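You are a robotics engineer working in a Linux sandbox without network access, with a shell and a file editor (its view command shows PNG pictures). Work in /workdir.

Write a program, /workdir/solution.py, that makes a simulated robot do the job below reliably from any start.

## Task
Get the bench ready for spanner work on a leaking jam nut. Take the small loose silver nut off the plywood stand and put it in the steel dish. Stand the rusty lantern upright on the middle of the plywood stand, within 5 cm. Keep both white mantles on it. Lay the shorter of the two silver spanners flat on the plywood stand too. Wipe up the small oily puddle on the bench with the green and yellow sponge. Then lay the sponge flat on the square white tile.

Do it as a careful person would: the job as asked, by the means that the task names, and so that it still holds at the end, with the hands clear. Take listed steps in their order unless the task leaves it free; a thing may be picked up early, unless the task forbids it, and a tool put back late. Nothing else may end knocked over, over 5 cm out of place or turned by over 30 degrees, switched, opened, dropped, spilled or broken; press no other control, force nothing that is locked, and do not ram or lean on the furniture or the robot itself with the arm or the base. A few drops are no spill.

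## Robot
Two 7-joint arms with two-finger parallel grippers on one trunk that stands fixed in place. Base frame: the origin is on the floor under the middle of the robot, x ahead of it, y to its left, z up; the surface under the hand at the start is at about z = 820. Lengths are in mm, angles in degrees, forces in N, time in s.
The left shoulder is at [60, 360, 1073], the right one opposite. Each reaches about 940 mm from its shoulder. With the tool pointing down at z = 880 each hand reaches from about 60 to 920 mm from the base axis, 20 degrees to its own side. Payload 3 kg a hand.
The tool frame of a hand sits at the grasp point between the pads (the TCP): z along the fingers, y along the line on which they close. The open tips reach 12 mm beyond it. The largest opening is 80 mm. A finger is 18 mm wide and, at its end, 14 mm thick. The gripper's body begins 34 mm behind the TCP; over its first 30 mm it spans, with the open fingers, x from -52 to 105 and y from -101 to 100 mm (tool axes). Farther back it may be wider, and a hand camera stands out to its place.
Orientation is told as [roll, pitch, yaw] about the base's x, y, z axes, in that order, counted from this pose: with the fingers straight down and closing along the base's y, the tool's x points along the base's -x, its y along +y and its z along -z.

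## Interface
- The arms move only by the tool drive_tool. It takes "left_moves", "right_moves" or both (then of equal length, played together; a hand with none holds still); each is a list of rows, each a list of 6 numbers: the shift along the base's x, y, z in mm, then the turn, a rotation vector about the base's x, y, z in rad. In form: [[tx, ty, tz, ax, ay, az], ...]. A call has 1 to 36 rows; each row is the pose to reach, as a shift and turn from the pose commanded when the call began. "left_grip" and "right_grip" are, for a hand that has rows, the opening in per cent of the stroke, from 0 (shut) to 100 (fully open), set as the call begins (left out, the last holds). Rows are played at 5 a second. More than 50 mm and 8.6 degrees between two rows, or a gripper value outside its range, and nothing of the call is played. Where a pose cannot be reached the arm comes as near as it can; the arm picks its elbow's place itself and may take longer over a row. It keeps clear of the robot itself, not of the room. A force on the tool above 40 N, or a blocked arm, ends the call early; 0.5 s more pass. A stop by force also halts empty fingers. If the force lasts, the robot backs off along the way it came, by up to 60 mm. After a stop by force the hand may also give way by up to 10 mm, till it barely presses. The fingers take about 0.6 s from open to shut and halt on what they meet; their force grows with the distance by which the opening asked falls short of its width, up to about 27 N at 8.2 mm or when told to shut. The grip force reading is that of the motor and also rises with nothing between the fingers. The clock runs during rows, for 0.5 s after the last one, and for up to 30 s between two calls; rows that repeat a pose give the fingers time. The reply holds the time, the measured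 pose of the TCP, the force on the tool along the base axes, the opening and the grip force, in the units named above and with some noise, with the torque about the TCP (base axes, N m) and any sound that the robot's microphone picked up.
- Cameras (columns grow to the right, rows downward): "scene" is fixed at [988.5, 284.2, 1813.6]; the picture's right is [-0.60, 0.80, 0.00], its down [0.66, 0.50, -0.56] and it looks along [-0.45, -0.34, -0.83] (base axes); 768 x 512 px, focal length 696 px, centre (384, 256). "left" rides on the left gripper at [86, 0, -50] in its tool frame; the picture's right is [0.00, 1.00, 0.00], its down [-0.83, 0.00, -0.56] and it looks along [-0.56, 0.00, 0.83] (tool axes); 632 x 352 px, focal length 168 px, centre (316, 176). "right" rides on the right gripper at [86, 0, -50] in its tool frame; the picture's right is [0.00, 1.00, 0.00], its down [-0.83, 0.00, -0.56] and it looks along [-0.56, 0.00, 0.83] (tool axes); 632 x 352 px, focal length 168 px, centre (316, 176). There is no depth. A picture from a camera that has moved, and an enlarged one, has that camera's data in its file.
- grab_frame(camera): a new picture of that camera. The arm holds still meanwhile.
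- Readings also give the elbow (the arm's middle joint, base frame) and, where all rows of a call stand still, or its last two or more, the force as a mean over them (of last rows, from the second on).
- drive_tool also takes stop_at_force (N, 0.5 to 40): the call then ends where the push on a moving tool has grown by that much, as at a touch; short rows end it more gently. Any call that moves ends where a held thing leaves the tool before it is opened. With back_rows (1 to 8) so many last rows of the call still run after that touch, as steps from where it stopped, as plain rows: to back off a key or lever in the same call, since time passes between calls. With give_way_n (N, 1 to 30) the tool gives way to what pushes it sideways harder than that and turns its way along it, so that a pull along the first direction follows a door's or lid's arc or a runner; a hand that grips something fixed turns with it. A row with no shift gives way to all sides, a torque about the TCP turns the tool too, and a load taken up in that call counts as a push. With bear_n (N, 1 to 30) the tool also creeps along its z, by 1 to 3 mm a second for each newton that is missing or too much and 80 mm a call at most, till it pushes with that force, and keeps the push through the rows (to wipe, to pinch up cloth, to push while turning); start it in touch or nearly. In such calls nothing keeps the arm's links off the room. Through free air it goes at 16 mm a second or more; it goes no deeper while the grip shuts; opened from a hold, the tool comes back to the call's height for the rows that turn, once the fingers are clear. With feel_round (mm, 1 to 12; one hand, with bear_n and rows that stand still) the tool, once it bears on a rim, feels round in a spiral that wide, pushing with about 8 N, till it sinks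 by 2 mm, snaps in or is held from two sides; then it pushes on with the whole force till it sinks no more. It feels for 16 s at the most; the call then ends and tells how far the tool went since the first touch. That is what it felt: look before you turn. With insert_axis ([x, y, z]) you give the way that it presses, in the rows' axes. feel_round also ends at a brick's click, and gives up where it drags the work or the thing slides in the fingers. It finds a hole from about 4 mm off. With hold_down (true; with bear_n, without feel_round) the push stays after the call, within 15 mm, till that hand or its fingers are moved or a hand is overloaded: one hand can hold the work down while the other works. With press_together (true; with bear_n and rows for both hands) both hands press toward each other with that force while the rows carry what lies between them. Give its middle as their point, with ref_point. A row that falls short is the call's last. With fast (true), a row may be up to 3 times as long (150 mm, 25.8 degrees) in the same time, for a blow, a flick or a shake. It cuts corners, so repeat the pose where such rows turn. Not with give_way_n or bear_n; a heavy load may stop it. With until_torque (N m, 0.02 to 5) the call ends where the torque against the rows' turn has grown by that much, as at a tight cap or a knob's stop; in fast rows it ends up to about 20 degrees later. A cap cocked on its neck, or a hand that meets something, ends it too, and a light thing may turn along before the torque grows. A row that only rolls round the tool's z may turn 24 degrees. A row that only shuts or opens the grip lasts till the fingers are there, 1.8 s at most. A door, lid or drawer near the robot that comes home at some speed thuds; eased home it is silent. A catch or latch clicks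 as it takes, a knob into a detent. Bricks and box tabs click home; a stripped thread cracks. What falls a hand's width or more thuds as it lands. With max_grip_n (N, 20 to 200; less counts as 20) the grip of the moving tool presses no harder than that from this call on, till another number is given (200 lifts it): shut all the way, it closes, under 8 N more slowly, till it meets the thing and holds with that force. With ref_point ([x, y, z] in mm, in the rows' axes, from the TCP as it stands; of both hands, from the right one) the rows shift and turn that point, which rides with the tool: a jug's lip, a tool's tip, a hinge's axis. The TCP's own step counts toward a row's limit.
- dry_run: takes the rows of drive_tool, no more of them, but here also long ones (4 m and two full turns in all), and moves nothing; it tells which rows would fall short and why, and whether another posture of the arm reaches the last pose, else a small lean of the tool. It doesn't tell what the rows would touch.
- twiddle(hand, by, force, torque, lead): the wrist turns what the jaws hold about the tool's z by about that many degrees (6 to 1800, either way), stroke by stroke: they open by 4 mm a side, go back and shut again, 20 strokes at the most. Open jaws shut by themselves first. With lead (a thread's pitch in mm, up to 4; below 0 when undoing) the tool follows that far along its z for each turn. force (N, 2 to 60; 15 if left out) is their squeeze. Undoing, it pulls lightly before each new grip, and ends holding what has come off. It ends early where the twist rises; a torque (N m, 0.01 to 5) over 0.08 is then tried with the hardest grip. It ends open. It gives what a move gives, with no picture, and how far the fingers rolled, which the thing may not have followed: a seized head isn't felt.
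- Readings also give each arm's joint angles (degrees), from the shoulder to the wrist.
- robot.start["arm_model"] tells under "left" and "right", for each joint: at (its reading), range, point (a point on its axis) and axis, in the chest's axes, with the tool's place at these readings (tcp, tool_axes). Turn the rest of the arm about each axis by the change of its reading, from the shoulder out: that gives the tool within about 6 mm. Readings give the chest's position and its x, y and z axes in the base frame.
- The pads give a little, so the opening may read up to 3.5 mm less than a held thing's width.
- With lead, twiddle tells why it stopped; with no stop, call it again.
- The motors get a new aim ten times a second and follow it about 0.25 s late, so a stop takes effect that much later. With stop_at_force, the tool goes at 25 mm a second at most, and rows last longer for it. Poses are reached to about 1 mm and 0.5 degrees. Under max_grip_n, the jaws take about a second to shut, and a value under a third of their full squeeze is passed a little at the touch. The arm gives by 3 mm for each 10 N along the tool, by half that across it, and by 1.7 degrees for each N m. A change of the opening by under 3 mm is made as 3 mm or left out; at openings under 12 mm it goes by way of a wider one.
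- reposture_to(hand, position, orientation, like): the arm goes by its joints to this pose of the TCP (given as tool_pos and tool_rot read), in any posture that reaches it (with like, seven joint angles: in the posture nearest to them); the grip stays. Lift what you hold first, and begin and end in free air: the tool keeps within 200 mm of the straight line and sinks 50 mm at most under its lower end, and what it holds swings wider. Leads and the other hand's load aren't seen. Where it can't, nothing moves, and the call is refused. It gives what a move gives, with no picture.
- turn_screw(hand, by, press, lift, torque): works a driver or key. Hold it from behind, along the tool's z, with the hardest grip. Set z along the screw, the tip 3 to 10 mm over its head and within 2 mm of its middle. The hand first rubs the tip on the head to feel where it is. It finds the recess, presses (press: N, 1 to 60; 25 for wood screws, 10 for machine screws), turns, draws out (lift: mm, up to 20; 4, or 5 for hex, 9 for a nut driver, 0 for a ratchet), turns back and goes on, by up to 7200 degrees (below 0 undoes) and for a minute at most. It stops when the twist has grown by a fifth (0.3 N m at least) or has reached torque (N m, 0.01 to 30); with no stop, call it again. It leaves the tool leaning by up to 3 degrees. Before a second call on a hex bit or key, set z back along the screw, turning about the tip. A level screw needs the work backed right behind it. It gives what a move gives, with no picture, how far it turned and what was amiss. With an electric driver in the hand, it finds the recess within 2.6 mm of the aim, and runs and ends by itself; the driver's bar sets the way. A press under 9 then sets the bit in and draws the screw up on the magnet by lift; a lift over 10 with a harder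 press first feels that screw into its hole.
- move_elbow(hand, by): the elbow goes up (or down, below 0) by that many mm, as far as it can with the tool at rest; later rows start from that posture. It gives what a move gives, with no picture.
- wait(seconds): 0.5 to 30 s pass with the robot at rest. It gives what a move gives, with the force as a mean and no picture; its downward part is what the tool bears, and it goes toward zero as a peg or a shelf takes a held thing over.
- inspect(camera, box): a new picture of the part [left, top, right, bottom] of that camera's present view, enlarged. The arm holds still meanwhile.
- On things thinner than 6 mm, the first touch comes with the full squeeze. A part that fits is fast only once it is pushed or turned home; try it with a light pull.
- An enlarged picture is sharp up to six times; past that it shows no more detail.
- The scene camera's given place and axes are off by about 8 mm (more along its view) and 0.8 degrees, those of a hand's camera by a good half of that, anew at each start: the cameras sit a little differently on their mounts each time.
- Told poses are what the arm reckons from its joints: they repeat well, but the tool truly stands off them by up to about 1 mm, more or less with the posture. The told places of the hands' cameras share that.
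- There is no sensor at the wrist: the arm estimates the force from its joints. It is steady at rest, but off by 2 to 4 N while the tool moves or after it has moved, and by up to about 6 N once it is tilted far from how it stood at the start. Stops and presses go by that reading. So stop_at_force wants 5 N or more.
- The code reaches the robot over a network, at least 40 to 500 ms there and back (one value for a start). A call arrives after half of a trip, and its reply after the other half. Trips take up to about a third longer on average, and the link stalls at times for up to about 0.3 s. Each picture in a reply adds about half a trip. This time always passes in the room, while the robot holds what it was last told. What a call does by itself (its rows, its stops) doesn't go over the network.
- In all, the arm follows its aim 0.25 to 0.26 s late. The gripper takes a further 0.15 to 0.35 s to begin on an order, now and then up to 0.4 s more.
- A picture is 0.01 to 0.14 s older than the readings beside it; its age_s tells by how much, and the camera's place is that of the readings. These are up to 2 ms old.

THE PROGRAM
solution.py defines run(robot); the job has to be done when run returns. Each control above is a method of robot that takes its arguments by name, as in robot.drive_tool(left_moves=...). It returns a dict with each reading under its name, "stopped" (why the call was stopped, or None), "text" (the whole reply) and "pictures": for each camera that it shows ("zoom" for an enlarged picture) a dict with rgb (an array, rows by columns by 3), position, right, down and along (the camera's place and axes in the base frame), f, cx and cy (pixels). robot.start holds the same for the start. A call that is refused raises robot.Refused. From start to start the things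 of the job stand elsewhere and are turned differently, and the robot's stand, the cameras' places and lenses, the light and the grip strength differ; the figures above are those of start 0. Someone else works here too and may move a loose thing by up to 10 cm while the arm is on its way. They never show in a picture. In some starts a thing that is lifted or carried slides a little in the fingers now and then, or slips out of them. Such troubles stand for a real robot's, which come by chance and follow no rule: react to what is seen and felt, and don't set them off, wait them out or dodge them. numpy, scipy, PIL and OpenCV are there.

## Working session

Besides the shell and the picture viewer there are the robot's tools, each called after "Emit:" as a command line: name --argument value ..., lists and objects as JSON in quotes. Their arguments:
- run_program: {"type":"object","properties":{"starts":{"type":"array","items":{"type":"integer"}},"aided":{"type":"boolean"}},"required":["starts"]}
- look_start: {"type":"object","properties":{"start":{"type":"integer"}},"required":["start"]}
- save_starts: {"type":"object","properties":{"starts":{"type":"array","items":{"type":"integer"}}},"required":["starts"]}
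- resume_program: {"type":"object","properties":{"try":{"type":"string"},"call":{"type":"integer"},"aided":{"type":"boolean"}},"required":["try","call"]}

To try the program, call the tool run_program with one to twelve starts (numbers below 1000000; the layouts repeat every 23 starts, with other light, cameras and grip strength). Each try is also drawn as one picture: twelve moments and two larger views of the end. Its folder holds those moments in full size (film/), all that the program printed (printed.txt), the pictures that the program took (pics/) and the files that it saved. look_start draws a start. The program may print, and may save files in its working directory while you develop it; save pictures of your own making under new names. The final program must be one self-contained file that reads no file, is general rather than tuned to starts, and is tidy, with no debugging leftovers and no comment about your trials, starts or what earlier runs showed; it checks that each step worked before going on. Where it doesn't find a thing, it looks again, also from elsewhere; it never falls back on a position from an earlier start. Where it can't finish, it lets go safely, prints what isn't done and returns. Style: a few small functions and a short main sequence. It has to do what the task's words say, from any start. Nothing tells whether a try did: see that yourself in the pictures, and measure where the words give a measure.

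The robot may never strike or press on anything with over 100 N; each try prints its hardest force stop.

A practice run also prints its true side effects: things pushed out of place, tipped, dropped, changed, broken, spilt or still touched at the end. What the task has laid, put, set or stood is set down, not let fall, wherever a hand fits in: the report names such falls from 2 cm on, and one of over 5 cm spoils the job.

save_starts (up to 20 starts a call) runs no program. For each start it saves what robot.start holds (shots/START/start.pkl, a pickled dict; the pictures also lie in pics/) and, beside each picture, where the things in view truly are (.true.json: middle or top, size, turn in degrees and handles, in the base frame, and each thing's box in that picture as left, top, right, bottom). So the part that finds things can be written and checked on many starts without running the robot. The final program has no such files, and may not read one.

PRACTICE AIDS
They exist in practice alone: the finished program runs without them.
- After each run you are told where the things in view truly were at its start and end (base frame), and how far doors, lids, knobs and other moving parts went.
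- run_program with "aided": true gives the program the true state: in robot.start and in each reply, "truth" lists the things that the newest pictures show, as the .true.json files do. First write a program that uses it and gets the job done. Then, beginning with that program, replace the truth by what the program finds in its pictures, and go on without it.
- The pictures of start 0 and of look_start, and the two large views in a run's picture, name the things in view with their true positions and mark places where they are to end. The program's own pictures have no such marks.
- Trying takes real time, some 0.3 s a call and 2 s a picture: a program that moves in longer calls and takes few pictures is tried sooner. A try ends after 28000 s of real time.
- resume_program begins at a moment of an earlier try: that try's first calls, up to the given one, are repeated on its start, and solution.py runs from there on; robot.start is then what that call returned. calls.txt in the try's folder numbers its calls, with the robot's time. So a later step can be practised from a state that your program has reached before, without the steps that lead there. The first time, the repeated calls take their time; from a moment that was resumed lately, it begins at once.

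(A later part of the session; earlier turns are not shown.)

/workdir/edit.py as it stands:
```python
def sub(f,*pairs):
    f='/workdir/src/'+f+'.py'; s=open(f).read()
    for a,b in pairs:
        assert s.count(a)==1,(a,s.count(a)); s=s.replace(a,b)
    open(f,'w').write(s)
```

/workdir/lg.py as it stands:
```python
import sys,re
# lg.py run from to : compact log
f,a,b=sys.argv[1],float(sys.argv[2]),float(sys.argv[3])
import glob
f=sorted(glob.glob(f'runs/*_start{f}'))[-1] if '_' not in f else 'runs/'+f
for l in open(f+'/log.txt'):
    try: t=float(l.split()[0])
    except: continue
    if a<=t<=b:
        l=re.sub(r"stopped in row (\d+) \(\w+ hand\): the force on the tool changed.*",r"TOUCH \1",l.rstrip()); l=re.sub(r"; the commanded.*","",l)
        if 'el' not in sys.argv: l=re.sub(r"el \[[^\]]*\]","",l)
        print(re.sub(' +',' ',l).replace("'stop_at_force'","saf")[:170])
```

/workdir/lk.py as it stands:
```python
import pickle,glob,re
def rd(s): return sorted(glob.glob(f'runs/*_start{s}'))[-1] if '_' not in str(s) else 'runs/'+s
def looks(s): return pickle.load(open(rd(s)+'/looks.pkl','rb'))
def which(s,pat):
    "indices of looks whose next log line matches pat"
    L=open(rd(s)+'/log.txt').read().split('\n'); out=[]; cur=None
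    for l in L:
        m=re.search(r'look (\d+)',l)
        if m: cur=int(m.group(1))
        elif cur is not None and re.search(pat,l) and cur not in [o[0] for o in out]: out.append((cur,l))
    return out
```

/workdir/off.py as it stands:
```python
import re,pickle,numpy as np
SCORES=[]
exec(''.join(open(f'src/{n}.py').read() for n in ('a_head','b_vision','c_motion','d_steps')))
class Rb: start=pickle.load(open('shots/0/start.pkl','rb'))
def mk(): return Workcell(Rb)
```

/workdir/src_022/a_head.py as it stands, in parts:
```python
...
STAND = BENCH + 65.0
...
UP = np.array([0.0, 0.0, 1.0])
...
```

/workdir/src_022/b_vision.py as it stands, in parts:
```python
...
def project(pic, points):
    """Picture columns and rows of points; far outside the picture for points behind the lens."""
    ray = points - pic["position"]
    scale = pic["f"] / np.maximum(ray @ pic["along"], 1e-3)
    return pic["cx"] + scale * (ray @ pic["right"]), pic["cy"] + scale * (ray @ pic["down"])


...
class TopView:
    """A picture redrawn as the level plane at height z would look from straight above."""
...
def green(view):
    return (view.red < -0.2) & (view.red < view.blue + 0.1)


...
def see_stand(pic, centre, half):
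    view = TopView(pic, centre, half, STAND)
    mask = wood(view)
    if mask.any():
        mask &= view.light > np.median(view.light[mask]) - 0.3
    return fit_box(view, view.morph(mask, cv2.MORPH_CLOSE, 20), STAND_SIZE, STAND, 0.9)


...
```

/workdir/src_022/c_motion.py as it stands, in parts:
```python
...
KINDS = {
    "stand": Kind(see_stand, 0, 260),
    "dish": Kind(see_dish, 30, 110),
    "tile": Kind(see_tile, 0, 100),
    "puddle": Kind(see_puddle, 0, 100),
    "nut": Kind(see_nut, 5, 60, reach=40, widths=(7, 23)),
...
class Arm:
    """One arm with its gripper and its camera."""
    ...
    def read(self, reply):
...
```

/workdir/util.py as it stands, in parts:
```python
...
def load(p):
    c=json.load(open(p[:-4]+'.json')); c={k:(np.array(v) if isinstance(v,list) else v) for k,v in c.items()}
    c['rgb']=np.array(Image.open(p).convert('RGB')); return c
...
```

```bash
cd /workdir && ls runs/023_start301 && python lg.py 301 0 60 | head -70; cat runs/023_start301/printed.txt | head -30
```

```text
calls.txt
film
film.png
log.txt
looks.pkl
pics
printed.txt
solution.py
 1.8 l n2 [521.4 256.2 1275.9 0.0 0.0] op 80.0 gf 0.2 F [-1.2 0.5 -1.2] 
 3.1 r n2 [635.6 -275.7 1268.5 -0.1 0.0] op 80.0 gf 0.1 F [0.3 -1.1 0.3] 
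 5.6 r n8 [400.1 -330.0 1300.5 -0.1 0.1] op 80.0 gf 0.2 F [1.5 -0.8 0.8] 
 8.4 l n9 [330.1 419.6 1299.9 -10.0 12.1] op 80.0 gf 0.0 F [0.5 0.6 -0.5] 
 8.4 look 0 left [540.0 200.0 1063.0] 360
 8.4 see_lantern [450.0 298.0 820.0] yaw 0.0 [] [0.67] 0.1s
 11.2 r n6 [400.1 -149.6 1329.8 -0.1 -0.0] op 80.0 gf 0.1 F [-0.1 -1.4 0.0] 
 11.2 look 1 right [450.0 -130.0 850.0] 450
 11.2 see_dish [447.0 -236.0 820.0] yaw 0.0 [] [0.7] 0.3s
 11.2 look 2 right [450.0 -130.0 820.0] 450
 11.2 see_stand None [0.2] 0.4s
 15.1 r n5 [520.4 -110.5 1290.0 0.2 14.7] op 80.0 gf 0.0 F [0.3 -0.1 -0.3] 
 15.1 look 3 right [760.0 -100.0 820.0] 440
 15.1 see_stand None [0.28] 0.3s
 18.8 r n9 [419.4 -329.8 1230.1 24.8 5.3] op 80.0 gf 0.1 F [1.3 1.1 -0.2] 
 18.8 look 4 right [560.0 -200.0 820.0] 460
 18.8 see_stand None [0.26] 0.2s
 23.2 r n12 [380.5 19.9 1299.6 -14.9 4.9] op 80.0 gf 0.0 F [1.2 -0.4 0.0] 
 23.2 look 5 right [560.0 -50.0 820.0] 460
 23.2 see_stand None [0.47] 0.3s
 23.2 SETBACK the stand is nowhere to be seen
 25.6 l n2 [329.9 419.8 1340.1 -10.1 11.9] op 80.0 gf 0.1 F [0.3 1.6 -0.6] 
 26.9 r n2 [380.6 19.7 1340.5 -14.9 5.0] op 80.0 gf 0.1 F [-0.1 0.1 -1.6] 
 30.2 r n12 [399.4 -329.7 1299.7 -0.1 -0.1] op 80.0 gf 0.1 F [0.9 0.5 1.6] 
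 31.7 l n2 [330.2 419.5 1300.5 -10.0 12.0] op 80.0 gf 0.1 F [-0.7 1.4 -0.2] 
 31.7 look 6 left [540.0 200.0 1063.0] 360
 31.7 see_lantern [450.0 298.0 820.0] yaw 0.0 [] [0.67] 0.2s
 34.8 r n6 [399.8 -149.1 1330.3 0.3 -0.2] op 80.0 gf 0.1 F [0.5 -1.2 -0.2] 
 34.8 look 7 right [450.0 -130.0 850.0] 450
 34.8 see_dish [447.0 -236.0 820.0] yaw 0.0 [] [0.69] 0.2s
 34.8 look 8 right [450.0 -130.0 820.0] 450
 34.8 see_stand None [0.2] 0.4s
 38.8 r n5 [520.9 -110.6 1289.3 -0.2 15.1] op 80.0 gf 0.1 F [0.8 1.5 0.8] 
 38.8 look 9 right [760.0 -100.0 820.0] 440
 38.8 see_stand None [0.15] 0.4s
 42.7 r n9 [419.7 -330.0 1230.6 25.0 5.3] op 80.0 gf 0.1 F [0.5 0.3 -1.2] 
 42.7 look 10 right [560.0 -200.0 820.0] 460
 42.7 see_stand None [0.26] 0.4s
 47.1 r n12 [379.3 19.8 1299.9 -14.9 4.9] op 80.0 gf 0.1 F [-0.2 -1.0 0.0] 
 47.1 look 11 right [560.0 -50.0 820.0] 460
 47.1 see_stand None [0.66] 0.3s
 47.1 SETBACK the stand is nowhere to be seen
 49.3 l n2 [329.9 419.9 1340.4 -10.1 12.1] op 80.0 gf 0.1 F [-0.1 2.2 -0.8] 
 50.8 r n2 [379.6 19.4 1339.3 -14.9 4.6] op 80.0 gf 0.1 F [0.3 0.5 -1.4] 
 54.1 r n12 [399.8 -329.7 1301.0 0.2 0.3] op 80.0 gf 0.1 F [0.1 0.2 0.1] 
 55.7 l n2 [330.4 420.1 1300.1 -10.0 12.2] op 80.0 gf 0.0 F [0.4 1.7 -0.7] 
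 55.7 look 12 left [540.0 200.0 1063.0] 360
 55.7 see_lantern [449.0 298.0 820.0] yaw 0.0 [] [0.66] 0.1s
 58.6 r n6 [399.9 -149.6 1329.9 -0.2 -0.1] op 80.0 gf 0.1 F [-0.4 -0.3 0.2] 
 58.6 look 13 right [450.0 -130.0 850.0] 450
 58.6 see_dish [447.0 -236.0 820.0] yaw 0.0 [] [0.69] 0.2s
 58.6 look 14 right [450.0 -130.0 820.0] 450
 58.6 see_stand None [0.25] 0.3s
Setback: the stand is nowhere to be seen
Setback: the stand is nowhere to be seen
Setback: the stand is nowhere to be seen
Setback: the stand is nowhere to be seen
Setback: the stand is nowhere to be seen
Setback: the stand is nowhere to be seen
Setback: the stand is nowhere to be seen
Setback: the stand is nowhere to be seen
Not done: put the nut in the dish; stand the lantern on the plywood stand; lay the short spanner on the plywood stand; wipe up the puddle; lay the sponge on the tile
```

```bash
cd /workdir && ls runs | wc -l && ls shots | tr '\n' ' ' && du -sh runs shots && df -h . | tail -1 && nproc
```

```text
84
0 1 10 11 12 13 14 15 16 17 18 19 2 20 21 22 23 24 25 26 27 28 29 3 30 31 32 33 34 35 36 37 38 39 4 5 6 7 8 9 2.8G	runs
144M	shots
/dev/vda        252G  4.6G   77G   6% /
2
```

Emit:
save_starts --starts '[500,501,502,503,504,505,506,507,508,509,510,511,512,513,514,515,516,517,518,301]'

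```text
shots/500: start.pkl, pics/000_scene.true.json, pics/000_right.true.json, pics/000_left.true.json
shots/501: start.pkl, pics/000_scene.true.json, pics/000_right.true.json, pics/000_left.true.json
shots/502: start.pkl, pics/000_scene.true.json, pics/000_right.true.json, pics/000_left.true.json
shots/503: start.pkl, pics/000_scene.true.json, pics/000_right.true.json, pics/000_left.true.json
shots/504: start.pkl, pics/000_scene.true.json, pics/000_right.true.json, pics/000_left.true.json
shots/505: start.pkl, pics/000_scene.true.json, pics/000_right.true.json, pics/000_left.true.json
shots/506: start.pkl, pics/000_scene.true.json, pics/000_right.true.json, pics/000_left.true.json
shots/507: start.pkl, pics/000_scene.true.json, pics/000_right.true.json, pics/000_left.true.json
shots/508: start.pkl, pics/000_scene.true.json, pics/000_right.true.json, pics/000_left.true.json
shots/509: start.pkl, pics/000_scene.true.json, pics/000_right.true.json, pics/000_left.true.json
shots/510: start.pkl, pics/000_scene.true.json, pics/000_right.true.json, pics/000_left.true.json
shots/511: start.pkl, pics/000_scene.true.json, pics/000_right.true.json, pics/000_left.true.json
shots/512: start.pkl, pics/000_scene.true.json, pics/000_right.true.json, pics/000_left.true.json
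shots/513: start.pkl, pics/000_scene.true.json, pics/000_right.true.json, pics/000_left.true.json
shots/514: start.pkl, pics/000_scene.true.json, pics/000_right.true.json, pics/000_left.true.json
shots/515: start.pkl, pics/000_scene.true.json, pics/000_right.true.json, pics/000_left.true.json
shots/516: start.pkl, pics/000_scene.true.json, pics/000_right.true.json, pics/000_left.true.json
shots/517: start.pkl, pics/000_scene.true.json, pics/000_right.true.json, pics/000_left.true.json
shots/518: start.pkl, pics/000_scene.true.json, pics/000_right.true.json, pics/000_left.true.json
shots/301: start.pkl, pics/000_scene.true.json, pics/000_right.true.json, pics/000_left.true.json
```

Emit:
save_starts --starts '[519,520,521,522,523,524,525,526,527,528,529,530,531,532,533,534,535,536,537,538]'

```text
shots/519: start.pkl, pics/000_scene.true.json, pics/000_right.true.json, pics/000_left.true.json
shots/520: start.pkl, pics/000_scene.true.json, pics/000_right.true.json, pics/000_left.true.json
shots/521: start.pkl, pics/000_scene.true.json, pics/000_right.true.json, pics/000_left.true.json
shots/522: start.pkl, pics/000_scene.true.json, pics/000_right.true.json, pics/000_left.true.json
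shots/523: start.pkl, pics/000_scene.true.json, pics/000_right.true.json, pics/000_left.true.json
shots/524: start.pkl, pics/000_scene.true.json, pics/000_right.true.json, pics/000_left.true.json
shots/525: start.pkl, pics/000_scene.true.json, pics/000_right.true.json, pics/000_left.true.json
shots/526: start.pkl, pics/000_scene.true.json, pics/000_right.true.json, pics/000_left.true.json
shots/527: start.pkl, pics/000_scene.true.json, pics/000_right.true.json, pics/000_left.true.json
shots/528: start.pkl, pics/000_scene.true.json, pics/000_right.true.json, pics/000_left.true.json
shots/529: start.pkl, pics/000_scene.true.json, pics/000_right.true.json, pics/000_left.true.json
shots/530: start.pkl, pics/000_scene.true.json, pics/000_right.true.json, pics/000_left.true.json
shots/531: start.pkl, pics/000_scene.true.json, pics/000_right.true.json, pics/000_left.true.json
shots/532: start.pkl, pics/000_scene.true.json, pics/000_right.true.json, pics/000_left.true.json
shots/533: start.pkl, pics/000_scene.true.json, pics/000_right.true.json, pics/000_left.true.json
shots/534: start.pkl, pics/000_scene.true.json, pics/000_right.true.json, pics/000_left.true.json
shots/535: start.pkl, pics/000_scene.true.json, pics/000_right.true.json, pics/000_left.true.json
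shots/536: start.pkl, pics/000_scene.true.json, pics/000_right.true.json, pics/000_left.true.json
shots/537: start.pkl, pics/000_scene.true.json, pics/000_right.true.json, pics/000_left.true.json
shots/538: start.pkl, pics/000_scene.true.json, pics/000_right.true.json, pics/000_left.true.json
```

Emit:
save_starts --starts '[539,540,541,542,543,544,545,546,547,548,549,550,551,552,553,554,555,556,557,558]'

```text
shots/539: start.pkl, pics/000_scene.true.json, pics/000_right.true.json, pics/000_left.true.json
shots/540: start.pkl, pics/000_scene.true.json, pics/000_right.true.json, pics/000_left.true.json
shots/541: start.pkl, pics/000_scene.true.json, pics/000_right.true.json, pics/000_left.true.json
shots/542: start.pkl, pics/000_scene.true.json, pics/000_right.true.json, pics/000_left.true.json
shots/543: start.pkl, pics/000_scene.true.json, pics/000_right.true.json, pics/000_left.true.json
shots/544: start.pkl, pics/000_scene.true.json, pics/000_right.true.json, pics/000_left.true.json
shots/545: start.pkl, pics/000_scene.true.json, pics/000_right.true.json, pics/000_left.true.json
shots/546: start.pkl, pics/000_scene.true.json, pics/000_right.true.json, pics/000_left.true.json
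shots/547: start.pkl, pics/000_scene.true.json, pics/000_right.true.json, pics/000_left.true.json
shots/548: start.pkl, pics/000_scene.true.json, pics/000_right.true.json, pics/000_left.true.json
shots/549: start.pkl, pics/000_scene.true.json, pics/000_right.true.json, pics/000_left.true.json
shots/550: start.pkl, pics/000_scene.true.json, pics/000_right.true.json, pics/000_left.true.json
shots/551: start.pkl, pics/000_scene.true.json, pics/000_right.true.json, pics/000_left.true.json
shots/552: start.pkl, pics/000_scene.true.json, pics/000_right.true.json, pics/000_left.true.json
shots/553: start.pkl, pics/000_scene.true.json, pics/000_right.true.json, pics/000_left.true.json
shots/554: start.pkl, pics/000_scene.true.json, pics/000_right.true.json, pics/000_left.true.json
shots/555: start.pkl, pics/000_scene.true.json, pics/000_right.true.json, pics/000_left.true.json
shots/556: start.pkl, pics/000_scene.true.json, pics/000_right.true.json, pics/000_left.true.json
shots/557: start.pkl, pics/000_scene.true.json, pics/000_right.true.json, pics/000_left.true.json
shots/558: start.pkl, pics/000_scene.true.json, pics/000_right.true.json, pics/000_left.true.json
```

Emit:
save_starts --starts '[559,560,561,562,563,564,565,566,567,568,569,570,571,572,573,574,575,576,577,578]'

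```text
shots/559: start.pkl, pics/000_scene.true.json, pics/000_right.true.json, pics/000_left.true.json
shots/560: start.pkl, pics/000_scene.true.json, pics/000_right.true.json, pics/000_left.true.json
shots/561: start.pkl, pics/000_scene.true.json, pics/000_right.true.json, pics/000_left.true.json
shots/562: start.pkl, pics/000_scene.true.json, pics/000_right.true.json, pics/000_left.true.json
shots/563: start.pkl, pics/000_scene.true.json, pics/000_right.true.json, pics/000_left.true.json
shots/564: start.pkl, pics/000_scene.true.json, pics/000_right.true.json, pics/000_left.true.json
shots/565: start.pkl, pics/000_scene.true.json, pics/000_right.true.json, pics/000_left.true.json
shots/566: start.pkl, pics/000_scene.true.json, pics/000_right.true.json, pics/000_left.true.json
shots/567: start.pkl, pics/000_scene.true.json, pics/000_right.true.json, pics/000_left.true.json
shots/568: start.pkl, pics/000_scene.true.json, pics/000_right.true.json, pics/000_left.true.json
shots/569: start.pkl, pics/000_scene.true.json, pics/000_right.true.json, pics/000_left.true.json
shots/570: start.pkl, pics/000_scene.true.json, pics/000_right.true.json, pics/000_left.true.json
shots/571: start.pkl, pics/000_scene.true.json, pics/000_right.true.json, pics/000_left.true.json
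shots/572: start.pkl, pics/000_scene.true.json, pics/000_right.true.json, pics/000_left.true.json
shots/573: start.pkl, pics/000_scene.true.json, pics/000_right.true.json, pics/000_left.true.json
shots/574: start.pkl, pics/000_scene.true.json, pics/000_right.true.json, pics/000_left.true.json
shots/575: start.pkl, pics/000_scene.true.json, pics/000_right.true.json, pics/000_left.true.json
shots/576: start.pkl, pics/000_scene.true.json, pics/000_right.true.json, pics/000_left.true.json
shots/577: start.pkl, pics/000_scene.true.json, pics/000_right.true.json, pics/000_left.true.json
shots/578: start.pkl, pics/000_scene.true.json, pics/000_right.true.json, pics/000_left.true.json
```

Emit:
save_starts --starts '[579,580,581,582,583,584,585,586,587,588,589,590,591,592,593,594,595,596,597,598]'

```text
shots/579: start.pkl, pics/000_scene.true.json, pics/000_right.true.json, pics/000_left.true.json
shots/580: start.pkl, pics/000_scene.true.json, pics/000_right.true.json, pics/000_left.true.json
shots/581: start.pkl, pics/000_scene.true.json, pics/000_right.true.json, pics/000_left.true.json
shots/582: start.pkl, pics/000_scene.true.json, pics/000_right.true.json, pics/000_left.true.json
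shots/583: start.pkl, pics/000_scene.true.json, pics/000_right.true.json, pics/000_left.true.json
shots/584: start.pkl, pics/000_scene.true.json, pics/000_right.true.json, pics/000_left.true.json
shots/585: start.pkl, pics/000_scene.true.json, pics/000_right.true.json, pics/000_left.true.json
shots/586: start.pkl, pics/000_scene.true.json, pics/000_right.true.json, pics/000_left.true.json
shots/587: start.pkl, pics/000_scene.true.json, pics/000_right.true.json, pics/000_left.true.json
shots/588: start.pkl, pics/000_scene.true.json, pics/000_right.true.json, pics/000_left.true.json
shots/589: start.pkl, pics/000_scene.true.json, pics/000_right.true.json, pics/000_left.true.json
shots/590: start.pkl, pics/000_scene.true.json, pics/000_right.true.json, pics/000_left.true.json
shots/591: start.pkl, pics/000_scene.true.json, pics/000_right.true.json, pics/000_left.true.json
shots/592: start.pkl, pics/000_scene.true.json, pics/000_right.true.json, pics/000_left.true.json
shots/593: start.pkl, pics/000_scene.true.json, pics/000_right.true.json, pics/000_left.true.json
shots/594: start.pkl, pics/000_scene.true.json, pics/000_right.true.json, pics/000_left.true.json
shots/595: start.pkl, pics/000_scene.true.json, pics/000_right.true.json, pics/000_left.true.json
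shots/596: start.pkl, pics/000_scene.true.json, pics/000_right.true.json, pics/000_left.true.json
shots/597: start.pkl, pics/000_scene.true.json, pics/000_right.true.json, pics/000_left.true.json
shots/598: start.pkl, pics/000_scene.true.json, pics/000_right.true.json, pics/000_left.true.json
```

```bash
cd /workdir && cat shots/301/pics/000_right.true.json | head -c 1500; echo; cat > t19.py <<'E'
from off import *
import json,glob,os
rows=[]
for d in sorted(glob.glob('shots/*'),key=lambda s:int(s.split('/')[1])):
    s=int(d.split('/')[1]); st=pickle.load(open(d+'/start.pkl','rb'))
    class R: start=st
    out=[s]
    for side in ('right','left'):
        a=Arm(R,side); pic=st['pictures'][side]
        tr=json.load(open(d+'/pics/000_scene.true.json'))
        tr=tr if isinstance(tr,list) else tr.get('things',tr)
        pic=dict(pic,position=pic['position']+a.axes@a.offset,grey=a.grey,axes=a.axes,opening=80)
        # stand region
        stand=[t for t in tr if 'stand' in t['name']][0]
        c=np.array(stand.get('middle') or stand.get('top'),float); c[2]=STAND
        pts=c+np.array([[x,y,0] for x in range(-90,91,15) for y in range(-110,111,15)])
        u,v=project(pic,pts); ok=(u>2)&(u<pic['rgb'].shape[1]-2)&(v>2)&(v<pic['rgb'].shape[0]-2)
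        col=pic['rgb'][v[ok].astype(int),u[ok].astype(int)].astype(float)
        k=col[:,0]>col[:,2]*1.15
        m=np.median(col[k],0) if k.sum()>10 else np.full(3,np.nan)
        out+= [*m,*a.grey[[0,2]]]
    rows.append(out)
rows=np.array(rows); np.save('expo.npy',rows)
np.set_printoptions(linewidth=200,suppress=True,precision=2)
o=np.argsort(-np.nan_to_num(rows[:,2]))
print(rows[o[:14]]); print(rows[o[-8:]])
o=np.argsort(-np.nan_to_num(rows[:,7]))
print(rows[o[:10]]);print(rows[o[-8:]])
print(np.nanpercentile(rows[:,1:],[0,5,50,95,100],axis=0))
E
python t19.py
```

```text
{"time_s": 0.0, "things": [{"name": "hood nut", "centre": [747.0, 121.0, 890.0], "size": [19.0, 18.0, 10.0], "yaw": -119.0, "tilt": 0, "foot_top_z": [885.0, 895.0], "box": [463, 149, 473, 157]}, {"name": "steel parts dish", "centre": [443.0, -231.0, 841.0], "size": [150.0, 146.0, 42.0], "yaw": 72.0, "tilt": 0, "foot_top_z": [820.0, 862.0], "box": [298, 0, 381, 42]}, {"name": "pressure lantern", "centre": [440.0, 300.0, 987.0], "size": [151.0, 171.0, 334.0], "yaw": -90.0, "tilt": 0, "foot_top_z": [820.0, 1154.0], "box": [560, 0, 632, 49]}, {"name": "plywood work stand", "top": [700.0, 81.0, 885.0], "size": [310.0, 230.0], "yaw": -84.0}, {"name": "five-sixteenths spanner", "centre": [479.0, -15.0, 822.0], "size": [132.0, 17.0, 5.0], "yaw": 88.0, "tilt": 0, "foot_top_z": [820.0, 825.0], "box": [411, 13, 476, 26]}, {"name": "sponge", "centre": [324.0, -36.0, 836.0], "corners": [[370.0, -9.0, 823.0], [281.0, -4.0, 823.0], [278.0, -63.0, 823.0], [367.0, -68.0, 849.0]], "top_z": 852.0}, {"name": "glue drip tile", "centre": [801.0, -250.0, 823.0], "size": [90.0, 90.0, 6.0], "yaw": 163.0, "tilt": 0, "foot_top_z": [820.0, 826.0], "box": [305, 143, 342, 175]}, {"name": "right mantle holder", "centre": [451.0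, 279.0, 1047.0], "moves": "turns", "axis": [0.0, 0.0, -1.0], "pivot": [451.0, 279.0, 1044.0], "now": 0.0, "shut_open": [0.0, 8.0]}, {"name": "left mantle holder", "centre": [451.0, 322.0, 1047.0], "moves": "turns", "axis": [0.0, 0.0, -1.0], "pivot": [451.0, 322.0, 1044.0], "now": 0.
[[301.   255.   236.   168.     0.03  -0.05 233.   183.   127.     0.    -0.05]
 [521.   255.   210.   145.     0.02  -0.04 217.   161.   113.     0.05  -0.02]
 [505.   246.   196.   140.    -0.01  -0.01 193.   147.   100.     0.03  -0.06]
 [  5.   246.   195.   140.    -0.02  -0.02 218.   170.   122.     0.01  -0.  ]
 [ 19.   250.   194.   133.    -0.01  -0.05 189.   145.   100.     0.    -0.03]
 [583.   239.   192.   135.    -0.01  -0.05 203.   167.   122.    -0.03  -0.02]
 [531.   242.   191.   138.    -0.01  -0.02 221.   172.   117.     0.01  -0.06]
 [572.   241.   190.   133.    -0.01  -0.03 226.5  183.   132.    -0.03   0.01]
 [539.   227.   187.   138.    -0.06   0.01 201.5  159.   114.    -0.01  -0.01]
 [  4.   228.   185.   132.    -0.03  -0.01 242.   189.   129.     0.01  -0.07]
 [  0.   231.   184.   131.    -0.01  -0.04 216.   173.   123.    -0.02  -0.03]
 [545.   232.   184.   128.    -0.    -0.06 208.   160.   111.     0.03  -0.05]
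 [571.   242.   183.   126.     0.05  -0.06 237.   183.   129.     0.02  -0.02]
 [535.   231.   183.   128.    -0.01  -0.02 203.   170.   124.    -0.07   0.01]]
[[547.   196.   145.    98.     0.05  -0.05 207.   160.   113.     0.03  -0.04]
 [506.   184.   144.   100.    -0.01  -0.03 218.   163.   111.     0.05  -0.06]
 [527.   188.   143.   100.     0.03  -0.04 238.   186.   133.     0.01  -0.03]
 [  7.   179.   142.   101.    -0.02  -0.02 210.   162.   115.     0.02  -0.06]
 [ 27.   177.   137.    96.    -0.01  -0.01 202.   160.   113.    -0.01  -0.03]
 [558.   177.   136.    95.     0.01  -0.03 201.   163.   117.    -0.03  -0.03]
 [526.   180.   134.    94.     0.05  -0.06 219.   172.   120.     0.    -0.06]
 [  3.   161.   123.    83.     0.01  -0.03 215.   168.   120.     0.01  -0.02]]
[[ 31.   221.   167.   120.     0.04  -0.01 255.   219.   160.     0.    -0.02]
 [ 21.   216.   168.   120.     0.    -0.02 245.   204.   150.    -0.04  -0.02]
 [515.   244.   180.   122.     0.08  -0.07 254.   199.   138.     0.02  -0.07]
 [582.   222.   177.   129.    -0.01  -0.02 238.   197.   143.    -0.05  -0.02]
 [ 28.   225.   175.   119.     0.01  -0.08 240.   195.   141.    -0.03  -0.02]
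 [ 15.   235.   180.   123.     0.02  -0.05 242.   193.   138.    -0.02  -0.  ]
 [588.   235.   181.   128.     0.02  -0.02 241.   191.   136.    -0.    -0.02]
 [541.   221.   170.   120.     0.02  -0.02 241.   189.   131.    -0.    -0.05]
 [570.   218.   172.   123.    -0.    -0.04 241.   189.   135.     0.01  -0.05]
 [  4.   228.   185.   132.    -0.03  -0.01 242.   189.   129.     0.01  -0.07]]
[[553.   204.   162.   115.    -0.01  -0.02 192.   148.   104.     0.02  -0.05]
 [505.   246.   196.   140.    -0.01  -0.01 193.   147.   100.     0.03  -0.06]
 [ 19.   250.   194.   133.    -0.01  -0.05 189.   145.   100.     0.    -0.03]
 [ 34.   219.   174.   124.5   -0.03  -0.   179.   144.   103.    -0.04  -0.01]
 [ 35.   200.   155.   107.    -0.    -0.03 187.   141.    95.     0.03  -0.06]
 [ 14.   206.   165.   120.    -0.03  -0.   184.   140.    96.     0.02  -0.04]
 [566.   243.   178.   119.     0.07  -0.09 177.   133.    91.     0.04  -0.08]
 [  6.   220.   159.   108.     0.08  -0.07 169.   125.    87.     0.06  -0.06]]
[[161.   123.    83.    -0.12  -0.14 169.   125.    87.    -0.1   -0.09]
 [187.95 144.95 100.    -0.04  -0.08 187.95 147.95 102.95  -0.05  -0.07]
 [211.5  165.   116.     0.    -0.04 216.   167.   117.     0.01  -0.04]
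 [242.05 190.05 133.1    0.06  -0.   241.05 189.1  135.05   0.05  -0.  ]
 [255.   236.   168.     0.1    0.03 255.   219.   160.     0.06   0.01]]
```

```bash
cd /workdir && python - <<'E'
from edit import sub
sub('b_vision',("""        self.red, self.blue = colour[..., 0] - self.light, colour[..., 2] - self.light
""","""        self.red, self.blue = colour[..., 0] - self.light, colour[..., 2] - self.light
        # Where red is overexposed, it is taken to go on as from blue to green.
        self.red = np.where(rgb[..., 0] > 245, np.maximum(self.red, -0.8 * self.blue), self.red)
"""))
E
cat > t20.py <<'E'
# regression of all finders under changed exposure
from off import *
from lk import *
import sys
def calls(run):
    L=open('runs/'+run+'/log.txt').read().split('\n'); cur=None; out=[]
    for l in L:
        m=re.search(r'look (\d+)',l)
        if m: cur=int(m.group(1)); continue
        m=re.search(r'(see_\w+) (None|\[[^\]]*\])',l)
        if m and cur is not None:
            out.append((cur,m.group(1),None if m.group(2)=='None' else np.array(m.group(2)[1:-1].split(),float))); cur=None
    return out
if __name__=='__main__':
  for run in sys.argv[2:]:
    P=looks(run); s=int(run.split('start')[1])
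    # plywood level of this start's right camera
    lev={}
    for i,name,res in calls(run):
        if name=='see_stand' and res is not None:
            v=TopView(P[i][0],res,100,STAND); lev=np.exp(np.median(v.light[v.seen]))-4; break
    for target in map(float,sys.argv[1].split(',')):
        bad=[]
        g=target/lev if target else 1
        for i,name,res in calls(run):
            pic,c,h=P[i]
            c=c-KINDS[name[4:]].height*UP
            p=dict(pic,rgb=np.clip(pic['rgb']*g,0,255).astype(np.uint8))
            n=len(SCORES); r=globals()[name](p,c,h)
            if (r is None)!=(res is None) or (r is not None and np.linalg.norm(r.pos-res)>4):
                bad.append((i,name,res,None if r is None else r.pos.round(),np.round(SCORES[n:n+3],2)))
        print(run,'lev %.0f'%lev,'->',target,len(calls(run)),'calls',len(bad),'differ')
        for b in bad: print('    ',*b)
E
python - <<'E'
import sys; sys.path.insert(0,'/workdir')
from t20 import *
P=looks(301)
for i in (2,3,4,5):
    n=len(SCORES); print(see_stand(*P[i]),SCORES[n:])
E
time python t20.py 0,236,120 023_start300 023_start303 023_start304 023_start305
```

```text
Thing(pos=array([697.81818182,  76.90909091, 885.        ]), yaw=96, size=(340.0, 260.0)) [0.9488672018051147]
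Thing(pos=array([701.,  77., 885.]), yaw=96, size=(340.0, 260.0)) [0.9709986448287964]
None [0.6155661344528198]
Thing(pos=array([698.66666667,  76.66666667, 885.        ]), yaw=96, size=(340.0, 260.0)) [0.9691190123558044]
023_start300 lev 170 -> 0.0 28 calls 0 differ
023_start300 lev 170 -> 236.0 28 calls 0 differ
023_start300 lev 170 -> 120.0 28 calls 0 differ
023_start303 lev 155 -> 0.0 19 calls 0 differ
023_start303 lev 155 -> 236.0 19 calls 1 differ
     2 see_stand [747. -21. 885.] None [0.89]
023_start303 lev 155 -> 120.0 19 calls 0 differ
023_start304 lev 176 -> 0.0 20 calls 0 differ
023_start304 lev 176 -> 236.0 20 calls 0 differ
023_start304 lev 176 -> 120.0 20 calls 0 differ
023_start305 lev 154 -> 0.0 20 calls 0 differ
023_start305 lev 154 -> 236.0 20 calls 1 differ
     17 see_puddle [525.7  74.4 820. ] [521.  72. 820.] []
023_start305 lev 154 -> 120.0 20 calls 1 differ
     17 see_puddle [525.7  74.4 820. ] [521.  72. 820.] []
real	0m45.850s
user	0m43.622s
sys	0m3.540s
```

```bash
cd /workdir && (python t20.py 240,115 023_start302 023_start306 023_start307 023_start308 > o1.txt 2>&1 & python t20.py 240,115 023_start309 023_start310 023_start311 > o2.txt 2>&1; wait; cat o1.txt o2.txt)
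```

```text
023_start302 lev 162 -> 240.0 30 calls 0 differ
023_start302 lev 162 -> 115.0 30 calls 1 differ
     21 see_puddle [526.  76. 820.] [521.  73. 820.] []
023_start306 lev 168 -> 240.0 19 calls 0 differ
023_start306 lev 168 -> 115.0 19 calls 1 differ
     16 see_puddle [478.2  73.6 820. ] [473.  72. 820.] []
023_start307 lev 151 -> 240.0 20 calls 0 differ
023_start307 lev 151 -> 115.0 20 calls 1 differ
     17 see_puddle [526.3  74.3 820. ] [522.  72. 820.] []
023_start308 lev 187 -> 240.0 25 calls 0 differ
023_start308 lev 187 -> 115.0 25 calls 0 differ
023_start309 lev 200 -> 240.0 33 calls 4 differ
     2 see_stand None [692.  86. 885.] [0.94]
     27 see_puddle [641.   -1.2 820. ] [472. 127. 820.] []
     28 see_puddle [644.   3. 820.] [472. 127. 820.] []
     29 see_puddle [6.428e+02 4.000e-01 8.200e+02] [471. 127. 820.] []
023_start309 lev 200 -> 115.0 33 calls 0 differ
023_start310 lev 176 -> 240.0 31 calls 0 differ
023_start310 lev 176 -> 115.0 31 calls 0 differ
023_start311 lev 170 -> 240.0 20 calls 1 differ
     17 see_puddle [574.   20.8 820. ] [578.  24. 820.] []
023_start311 lev 170 -> 115.0 20 calls 0 differ
```

```bash
cd /workdir && cat runs/023_start302/printed.txt; python lg.py 302 0 2000 | grep -n -E "SETBACK|rod_shows|stand_lantern|lantern_is|left the tool|see_lantern|mantles" | cut -c1-170
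```

```text
Setback: the lantern has slid in the fingers
Setback: stopped in row 4 (right hand): the held thing left the tool; the commanded pose is now the measured one
Setback: stopped in row 5 (right hand): the held thing left the tool; the commanded pose is now the measured one
Setback: stopped in row 5 (right hand): the held thing left the tool; the commanded pose is now the measured one
Setback: stopped in row 6 (right hand): the held thing left the tool; the commanded pose is now the measured one
The job is done.
6: 8.5 see_lantern [503.0 246.0 820.0] yaw 0.0 [] [0.69] 0.1s
48: 58.7 see_lantern [501.6 248.8 820.0] yaw 0.0 [] [0.69] 0.2s
58: 71.4 rod_shows False [0.95] 0.0s
59: 71.4 SETBACK the lantern has slid in the fingers
71: 90.1 see_lantern [499.7 248.2 820.0] yaw 0.0 [] [0.69] 0.2s
73: 90.1 lantern_is_on_stand False [0.69] 4.6s
76: 90.1 see_lantern [499.7 248.2 820.0] yaw 0.0 [] [0.69] 0.2s
84: 100.9 rod_shows True [0.1] 0.0s
90: 117.2 stand_lantern None [0.69 0.58 0.1 ] 83.7s
93: 117.2 see_lantern [757.9 50.3 885.0] yaw 0.0 [] [0.19 0.66] 0.3s
96: 117.2 count_mantles 2 [] 0.0s
97: 117.2 lantern_is_on_stand True [0.19 0.66] 4.6s
148: 201.9 r n13 {'bear_n': 6} [521.8 22.4 839.9 4.8 -0.1] op 41.3 gf 6.6 F [-2.5 0.7 3.8] stopped in row 4 (right hand): the held thing left the tool
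149: 201.9 SETBACK stopped in row 4 (right hand): the held thing left the tool
176: 270.2 r n12 [525.9 100.9 837.7 5.3 -0.1] op 41.3 gf 6.8 F [0.7 3.3 2.3] stopped in row 5 (right hand): the held thing left the tool
177: 270.2 SETBACK stopped in row 5 (right hand): the held thing left the tool
202: 331.0 r n13 {'bear_n': 6} [512.9 124.2 838.6 5.1 0.3] op 41.3 gf 7.1 F [-0.1 1.1 3.4] stopped in row 5 (right hand): the held thing left the tool
203: 331.0 SETBACK stopped in row 5 (right hand): the held thing left the tool
226: 387.8 r n13 {'bear_n': 6} [519.9 38.3 840.3 5.1 0.1] op 41.3 gf 7.1 F [1.4 0.5 3.3] stopped in row 6 (right hand): the held thing left the tool
227: 387.8 SETBACK stopped in row 6 (right hand): the held thing left the tool
```

```bash
cd /workdir && python lg.py 302 165 470 | cut -c1-175
```

```text
 166.7 r n12 [524.6 73.1 1071.2 4.8 -0.1] op 31.6 gf 0.0 F [-0.9 2.6 0.2] 
 166.7 look 21 right [524.4 73.1 820.0] 100
 166.7 see_puddle [526.0 76.0 820.0] yaw 63.4 [60.9 57.4] [] 0.0s
 166.7 choose 1 [526.0 76.0 841.0 5.0 0.0] room 31
 170.4 r n12 [400.0 -150.2 1329.6 0.1 0.2] op 31.6 gf 0.1 F [-0.2 0.8 0.8] 
 170.4 look 22 right [450.0 -130.0 820.0] 450
 170.4 see_tile [780.0 -286.0 826.0] yaw 86.0 [90.0 90.0] [0.99] 0.1s
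 170.4 look 23 right [450.0 -130.0 852.0] 450
 170.4 see_sponge [362.0 -27.0 820.0] yaw 86.0 [90.0 60.0] [0.98] 0.1s
 170.4 choose 3 [362.0 -27.0 842.0 86.0 0.0] room 32
 176.2 r n20 [362.0 -27.2 982.7 85.8 -0.1] op 31.6 gf 0.1 F [0.1 1.4 1.3] 
 176.2 look 24 right [362.0 -27.0 852.0] 90
 176.2 see_sponge [361.8 -31.0 820.0] yaw 86.0 [90.0 60.0] [1.] 0.2s
 176.2 choose 3 [361.8 -31.0 842.0 86.0 0.0] room 32
 177.8 r n1 [361.5 -30.5 981.6 86.3 0.1] op 31.6 gf 0.1 F [-1.3 1.2 0.3] 
 179.4 r n1 {'right_grip': 100.0} [361.5 -30.5 981.7 86.2 0.1] op 80.0 gf 0.1 F [-1.3 1.1 0.3] 
 181.6 r n7 [361.4 -31.2 881.4 86.3 -0.2] op 80.0 gf 0.1 F [-0.6 1.4 1.2] 
 186.3 r n20 {saf: 6} [362.3 -30.8 842.3 85.8 -0.1] op 80.0 gf 0.1 F [-1.2 0.2 1.2] 
 187.7 r n1 {'right_grip': 50.0} [362.5 -30.8 842.7 85.8 -0.1] op 41.7 gf 6.9 F [-1.4 0.6 2.0] 
 190.4 r n10 [362.5 -30.8 930.2 85.8 -0.0] op 41.7 gf 7.0 F [-1.2 1.4 1.9] 
 195.0 r n19 [520.8 13.0 885.4 5.2 0.0] op 41.7 gf 6.8 F [-2.0 0.2 1.6] 
 200.4 r n23 {saf: 6} [521.9 13.3 839.0 4.8 0.1] op 41.7 gf 7.1 F [-1.1 -0.5 7.4] 
 201.9 r n13 {'bear_n': 6} [521.8 22.4 839.9 4.8 -0.1] op 41.3 gf 6.6 F [-2.5 0.7 3.8] stopped in row 4 (right hand): the held thing left the tool
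 201.9 SETBACK stopped in row 4 (right hand): the held thing left the tool
 204.7 r n10 [522.2 21.4 929.0 4.7 -0.1] op 41.3 gf 7.2 F [-1.6 0.8 0.4] 
 209.2 r n19 [361.6 -30.5 929.9 85.9 -0.1] op 41.3 gf 7.3 F [-0.8 0.4 2.1] 
 217.2 r n36 {saf: 6} [363.0 -30.2 840.3 86.0 -0.2] op 41.3 gf 7.1 F [-1.3 1.5 5.6] 
 218.2 r n1 {saf: 6} [362.9 -30.5 838.4 85.5 0.3] op 41.3 gf 7.5 F [-1.5 2.5 8.8] 
 220.3 r n1 {'right_grip': 100.0} [363.3 -30.5 839.0 85.5 0.2] op 80.0 gf 0.1 F [-0.6 1.5 1.6] 
 222.9 r n9 [362.3 -31.6 975.5 85.5 0.1] op 80.0 gf 0.2 F [0.3 0.1 0.6] 
 225.1 r n7 [362.2 -32.2 1075.8 85.6 0.1] op 80.0 gf 0.1 F [-0.2 0.4 0.4] 
 225.1 puddle_is_gone False [] 0.0s
 229.9 r n20 [399.8 -150.0 1329.7 -0.2 -0.1] op 80.0 gf 0.0 F [0.3 0.3 -0.2] 
 229.9 look 25 right [450.0 -130.0 852.0] 450
 229.9 see_sponge [363.0 -26.0 820.0] yaw 85.0 [90.0 60.0] [0.99] 0.1s
 229.9 choose 3 [363.0 -26.0 842.0 85.0 0.0] room 32
 235.2 r n20 [363.1 -25.5 982.5 85.3 -0.0] op 80.0 gf 0.1 F [0.4 1.0 1.0] 
 235.2 look 26 right [363.0 -26.0 852.0] 90
 235.2 see_sponge [362.9 -30.5 820.0] yaw 85.0 [90.0 60.0] [1.] 0.2s
 235.2 choose 3 [362.9 -30.5 842.0 85.0 0.0] room 32
 236.8 r n1 [362.8 -31.1 981.5 84.8 0.2] op 80.0 gf 0.1 F [-0.6 0.9 2.3] 
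 238.9 r n7 [362.8 -30.0 882.5 84.9 -0.2] op 80.0 gf 0.0 F [-1.0 -0.1 1.7] 
 243.7 r n20 {saf: 6} [362.5 -30.6 842.1 84.9 -0.0] op 80.0 gf 0.1 F [-0.8 0.8 0.6] 
 245.5 r n1 {'right_grip': 50.0} [362.6 -30.6 842.4 85.4 -0.0] op 41.7 gf 6.3 F [-0.8 0.9 1.9] 
 248.2 r n10 [362.9 -30.1 929.8 85.2 -0.0] op 41.7 gf 6.7 F [-0.7 2.3 -0.3] 
 252.6 r n18 [521.4 12.3 885.7 5.2 0.1] op 41.7 gf 6.3 F [-2.0 0.9 0.7] 
 258.2 r n23 {saf: 6} [522.3 13.0 839.8 4.9 0.1] op 41.7 gf 6.6 F [-0.5 -0.3 3.3] TOUCH 23
 261.6 r n13 {'bear_n': 6} [510.9 136.2 838.4 4.8 0.1] op 41.7 gf 7.4 F [0.4 -1.3 4.4] 
 265.0 r n13 {'bear_n': 6} [530.6 17.7 837.1 4.9 -0.2] op 41.7 gf 7.4 F [-1.2 5.7 7.0] 
 268.1 r n12 [522.1 134.5 837.0 5.2 0.1] op 40.6 gf 7.7 F [0.4 -2.5 7.2] 
 270.2 r n12 [525.9 100.9 837.7 5.3 -0.1] op 41.3 gf 6.8 F [0.7 3.3 2.3] stopped in row 5 (right hand): the held thing left the tool
 270.2 SETBACK stopped in row 5 (right hand): the held thing left the tool
 272.9 r n10 [525.9 100.1 928.8 5.3 -0.1] op 41.3 gf 6.8 F [-1.6 0.2 0.0] 
 277.3 r n18 [362.2 -30.4 930.0 84.8 -0.1] op 41.3 gf 7.1 F [0.5 1.6 0.7] 
 285.3 r n36 {saf: 6} [363.0 -30.1 839.5 84.8 -0.1] op 41.3 gf 7.4 F [-0.9 -0.7 2.3] 
 286.3 r n1 {saf: 6} [362.6 -31.0 837.5 85.2 0.3] op 41.3 gf 8.0 F [0.3 0.7 5.9] 
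 288.5 r n1 {'right_grip': 100.0} [362.7 -30.6 838.0 85.3 0.2] op 80.0 gf 0.1 F [0.2 -0.4 1.2] 
 291.0 r n9 [362.4 -31.6 976.3 85.3 0.3] op 80.0 gf 0.1 F [0.2 1.8 -0.7] 
 293.2 r n7 [362.3 -32.2 1076.2 85.3 0.3] op 80.0 gf 0.0 F [-1.7 0.2 0.4] 
 293.2 puddle_is_gone False [] 0.0s
 298.0 r n20 [400.0 -150.1 1329.8 0.0 0.1] op 80.0 gf 0.1 F [-0.4 1.5 -1.9] 
 298.0 look 27 right [450.0 -130.0 852.0] 450
 298.0 see_sponge [362.0 -27.0 820.0] yaw 84.0 [90.0 60.0] [0.98] 0.1s
 298.0 choose 3 [362.0 -27.0 842.0 84.0 0.0] room 32
 303.1 r n19 [362.7 -27.0 981.9 83.6 -0.2] op 80.0 gf 0.0 F [0.7 1.0 0.1] 
 303.1 look 28 right [362.0 -27.0 852.0] 90
 303.1 see_sponge [362.0 -30.2 820.0] yaw 85.0 [90.0 60.0] [1.] 0.2s
 303.1 choose 3 [362.0 -30.2 842.0 85.0 0.0] room 32
 304.7 r n1 [362.0 -30.5 982.2 85.1 -0.2] op 80.0 gf 0.0 F [0.2 1.6 -0.2] 
 306.9 r n7 [361.5 -30.1 881.7 85.1 0.2] op 80.0 gf 0.1 F [0.0 0.7 0.8] 
 311.6 r n20 {saf: 6} [362.2 -29.9 842.1 85.1 0.2] op 80.0 gf 0.0 F [-0.6 2.3 2.0] 
 313.0 r n1 {'right_grip': 50.0} [362.3 -29.9 842.5 85.1 0.2] op 41.7 gf 7.2 F [0.0 2.7 2.7] 
 315.8 r n10 [361.9 -30.3 929.8 85.1 -0.1] op 41.7 gf 6.5 F [-0.3 0.9 -0.4] 
 320.2 r n18 [521.3 13.0 885.9 5.1 0.6] op 41.7 gf 6.3 F [-1.4 1.5 0.0] 
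 325.5 r n23 {saf: 6} [521.8 13.3 840.5 4.8 -0.1] op 41.7 gf 7.3 F [0.1 0.3 2.9] TOUCH 23
 329.4 r n13 {'bear_n': 6} [512.2 135.7 838.1 5.1 0.2] op 40.6 gf 8.2 F [-0.2 -2.9 5.9] 
 331.0 r n13 {'bear_n': 6} [512.9 124.2 838.6 5.1 0.3] op 41.3 gf 7.1 F [-0.1 1.1 3.4] stopped in row 5 (right hand): the held thing left the tool
 331.0 SETBACK stopped in row 5 (right hand): the held thing left the tool
 333.8 r n10 [512.7 125.1 929.5 5.1 0.1] op 41.3 gf 7.4 F [0.4 0.8 -0.1] 
 338.2 r n18 [361.9 -30.1 929.6 84.8 0.3] op 41.3 gf 6.9 F [0.3 1.5 -1.2] 
 346.6 r n36 {saf: 6} [362.7 -29.0 839.9 85.2 0.5] op 41.3 gf 7.1 F [-0.3 2.5 3.9] TOUCH 36
 348.0 r n1 {'right_grip': 100.0} [362.1 -29.9 839.2 85.2 0.4] op 80.0 gf 0.0 F [0.8 2.9 1.3] 
 350.5 r n9 [361.9 -30.7 979.8 85.2 0.3] op 80.0 gf 0.1 F [-1.9 0.7 0.3] 
 352.7 r n7 [361.9 -31.4 1079.2 85.3 0.4] op 80.0 gf 0.2 F [-0.2 1.3 -0.3] 
 352.7 puddle_is_gone False [] 0.0s
 357.5 r n20 [400.5 -149.5 1330.6 0.1 0.1] op 80.0 gf 0.1 F [-0.5 1.8 0.0] 
 357.5 look 29 right [450.0 -130.0 852.0] 450
 357.5 see_sponge [362.0 -25.0 820.0] yaw 85.0 [90.0 60.0] [0.98] 0.2s
 357.5 choose 3 [362.0 -25.0 842.0 85.0 0.0] room 32
 362.9 r n20 [361.5 -25.2 981.8 85.0 -0.3] op 80.0 gf 0.0 F [-0.9 1.5 0.6] 
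 362.9 look 30 right [362.0 -25.0 852.0] 90
 362.9 see_sponge [361.3 -29.7 820.0] yaw 85.0 [90.0 60.0] [1.] 0.2s
 362.9 choose 3 [361.3 -29.7 842.0 85.0 0.0] room 32
 364.5 r n1 [361.5 -29.5 981.6 85.0 0.2] op 80.0 gf 0.1 F [-1.4 2.1 0.5] 
 366.8 r n7 [361.6 -29.5 882.4 84.9 -0.0] op 80.0 gf 0.1 F [-0.5 0.8 0.6] 
 371.5 r n20 {saf: 6} [361.3 -30.2 842.1 84.9 -0.0] op 80.0 gf 0.1 F [0.0 1.4 0.9] 
 372.9 r n1 {'right_grip': 50.0} [361.3 -30.0 842.0 84.9 -0.2] op 41.7 gf 7.4 F [0.2 1.0 1.6] 
 375.6 r n10 [361.0 -29.8 929.8 85.1 0.2] op 41.7 gf 6.4 F [-1.2 0.8 -1.0] 
 380.3 r n18 [521.9 12.3 886.1 4.9 -0.3] op 41.7 gf 6.4 F [-2.0 0.7 0.5] 
 386.0 r n23 {saf: 6} [521.7 13.7 840.1 4.9 0.1] op 40.6 gf 7.7 F [-0.1 1.4 3.4] TOUCH 23
 387.8 r n13 {'bear_n': 6} [519.9 38.3 840.3 5.1 0.1] op 41.3 gf 7.1 F [1.4 0.5 3.3] stopped in row 6 (right hand): the held thing left the tool
 387.8 SETBACK stopped in row 6 (right hand): the held thing left the tool
 390.6 r n10 [520.1 38.8 929.1 5.1 0.2] op 41.3 gf 6.5 F [-2.3 0.9 -0.5] 
 395.0 r n18 [360.7 -30.1 929.8 84.8 -0.2] op 41.3 gf 7.1 F [0.4 2.2 0.2] 
 403.0 r n36 {saf: 6} [361.8 -29.9 840.0 84.9 0.2] op 41.3 gf 7.4 F [-1.5 2.0 5.2] 
 403.9 r n1 {saf: 6} [361.8 -29.9 838.1 84.9 0.2] op 41.3 gf 7.9 F [-1.6 1.2 8.7] 
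 406.2 r n1 {'right_grip': 100.0} [361.8 -29.4 838.8 85.0 0.1] op 80.0 gf 0.1 F [-0.8 1.4 0.2] 
 408.8 r n9 [360.9 -30.7 975.8 84.9 -0.1] op 80.0 gf 0.1 F [-1.1 2.5 0.8] 
 411.0 r n7 [360.4 -30.6 1075.3 85.0 -0.1] op 80.0 gf 0.0 F [-1.1 0.3 -1.2] 
 411.0 puddle_is_gone False [] 0.0s
 415.8 r n20 [400.3 -150.3 1329.8 -0.1 0.1] op 80.0 gf 0.0 F [0.1 2.4 0.4] 
 415.8 look 31 right [450.0 -130.0 852.0] 450
 415.8 see_sponge [362.0 -25.0 820.0] yaw 85.0 [90.0 60.0] [0.98] 0.2s
 415.8 choose 3 [362.0 -25.0 842.0 85.0 0.0] room 32
 421.2 r n20 [362.3 -24.8 982.8 85.1 0.1] op 80.0 gf 0.1 F [-0.8 0.9 0.4] 
 421.2 look 32 right [362.0 -25.0 852.0] 90
 421.2 see_sponge [361.2 -29.0 820.0] yaw 84.0 [90.0 60.0] [1.] 0.3s
 421.2 choose 3 [361.2 -29.0 842.0 84.0 0.0] room 32
 422.9 r n1 [360.6 -29.2 982.0 84.1 -0.1] op 80.0 gf 0.0 F [-1.6 1.2 1.9] 
 425.2 r n7 [362.2 -29.6 881.3 84.0 -0.1] op 80.0 gf 0.1 F [-0.7 1.2 0.1] 
 430.0 r n20 {saf: 6} [360.7 -28.5 842.7 84.0 -0.3] op 80.0 gf 0.1 F [0.9 2.0 2.0] 
 431.5 r n1 {'right_grip': 50.0} [360.9 -28.3 842.6 84.0 -0.3] op 41.7 gf 6.9 F [0.6 1.8 3.4] 
 434.3 r n10 [360.6 -27.8 930.1 84.1 -0.1] op 40.2 gf 6.7 F [0.0 2.8 1.6] 
 438.7 r n18 [521.2 12.6 885.2 5.2 -0.2] op 40.2 gf 7.6 F [-1.0 1.6 0.7] 
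 444.4 r n23 {saf: 6} [522.3 13.3 840.3 4.7 -0.1] op 41.3 gf 7.5 F [-1.6 0.2 3.5] TOUCH 23
 447.8 r n13 {'bear_n': 6} [511.1 136.2 839.5 5.0 -0.5] op 41.3 gf 7.8 F [-0.8 -0.8 5.3] 
 451.1 r n13 {'bear_n': 6} [530.7 16.9 838.8 5.3 -0.4] op 41.3 gf 7.5 F [-1.5 6.3 5.1] 
 454.3 r n12 {'bear_n': 6} [521.0 134.2 838.3 4.7 -0.2] op 41.3 gf 7.5 F [-0.5 -2.6 6.1] 
 457.4 r n12 {'bear_n': 6} [540.4 18.2 837.9 4.8 -0.2] op 41.3 gf 6.8 F [-1.9 4.5 5.4] 
 460.6 r n12 [532.0 136.2 837.7 5.1 -0.4] op 41.3 gf 8.1 F [0.2 -1.7 5.0] 
 464.0 r n13 [521.0 15.7 837.8 5.2 -0.4] op 41.3 gf 7.5 F [-1.9 4.8 4.4] 
 465.9 r n6 [520.9 14.3 905.9 5.1 -0.4] op 41.3 gf 7.2 F [-2.3 0.3 0.2] 
 465.9 wipe_puddle None [0.98 1. ] 119.1s
 469.3 r n13 [525.6 75.6 1070.9 5.2 -0.1] op 41.3 gf 7.6 F [-2.1 1.8 1.1] 
 469.3 look 33 right [526.0 76.0 820.0] 80
 469.3 see_puddle None [] 0.0s
 469.3 puddle_is_gone True [] 11.3s
 469.3 choose 33 [780.0 -286.0 848.0 -4.0 -0.3] room 38
```

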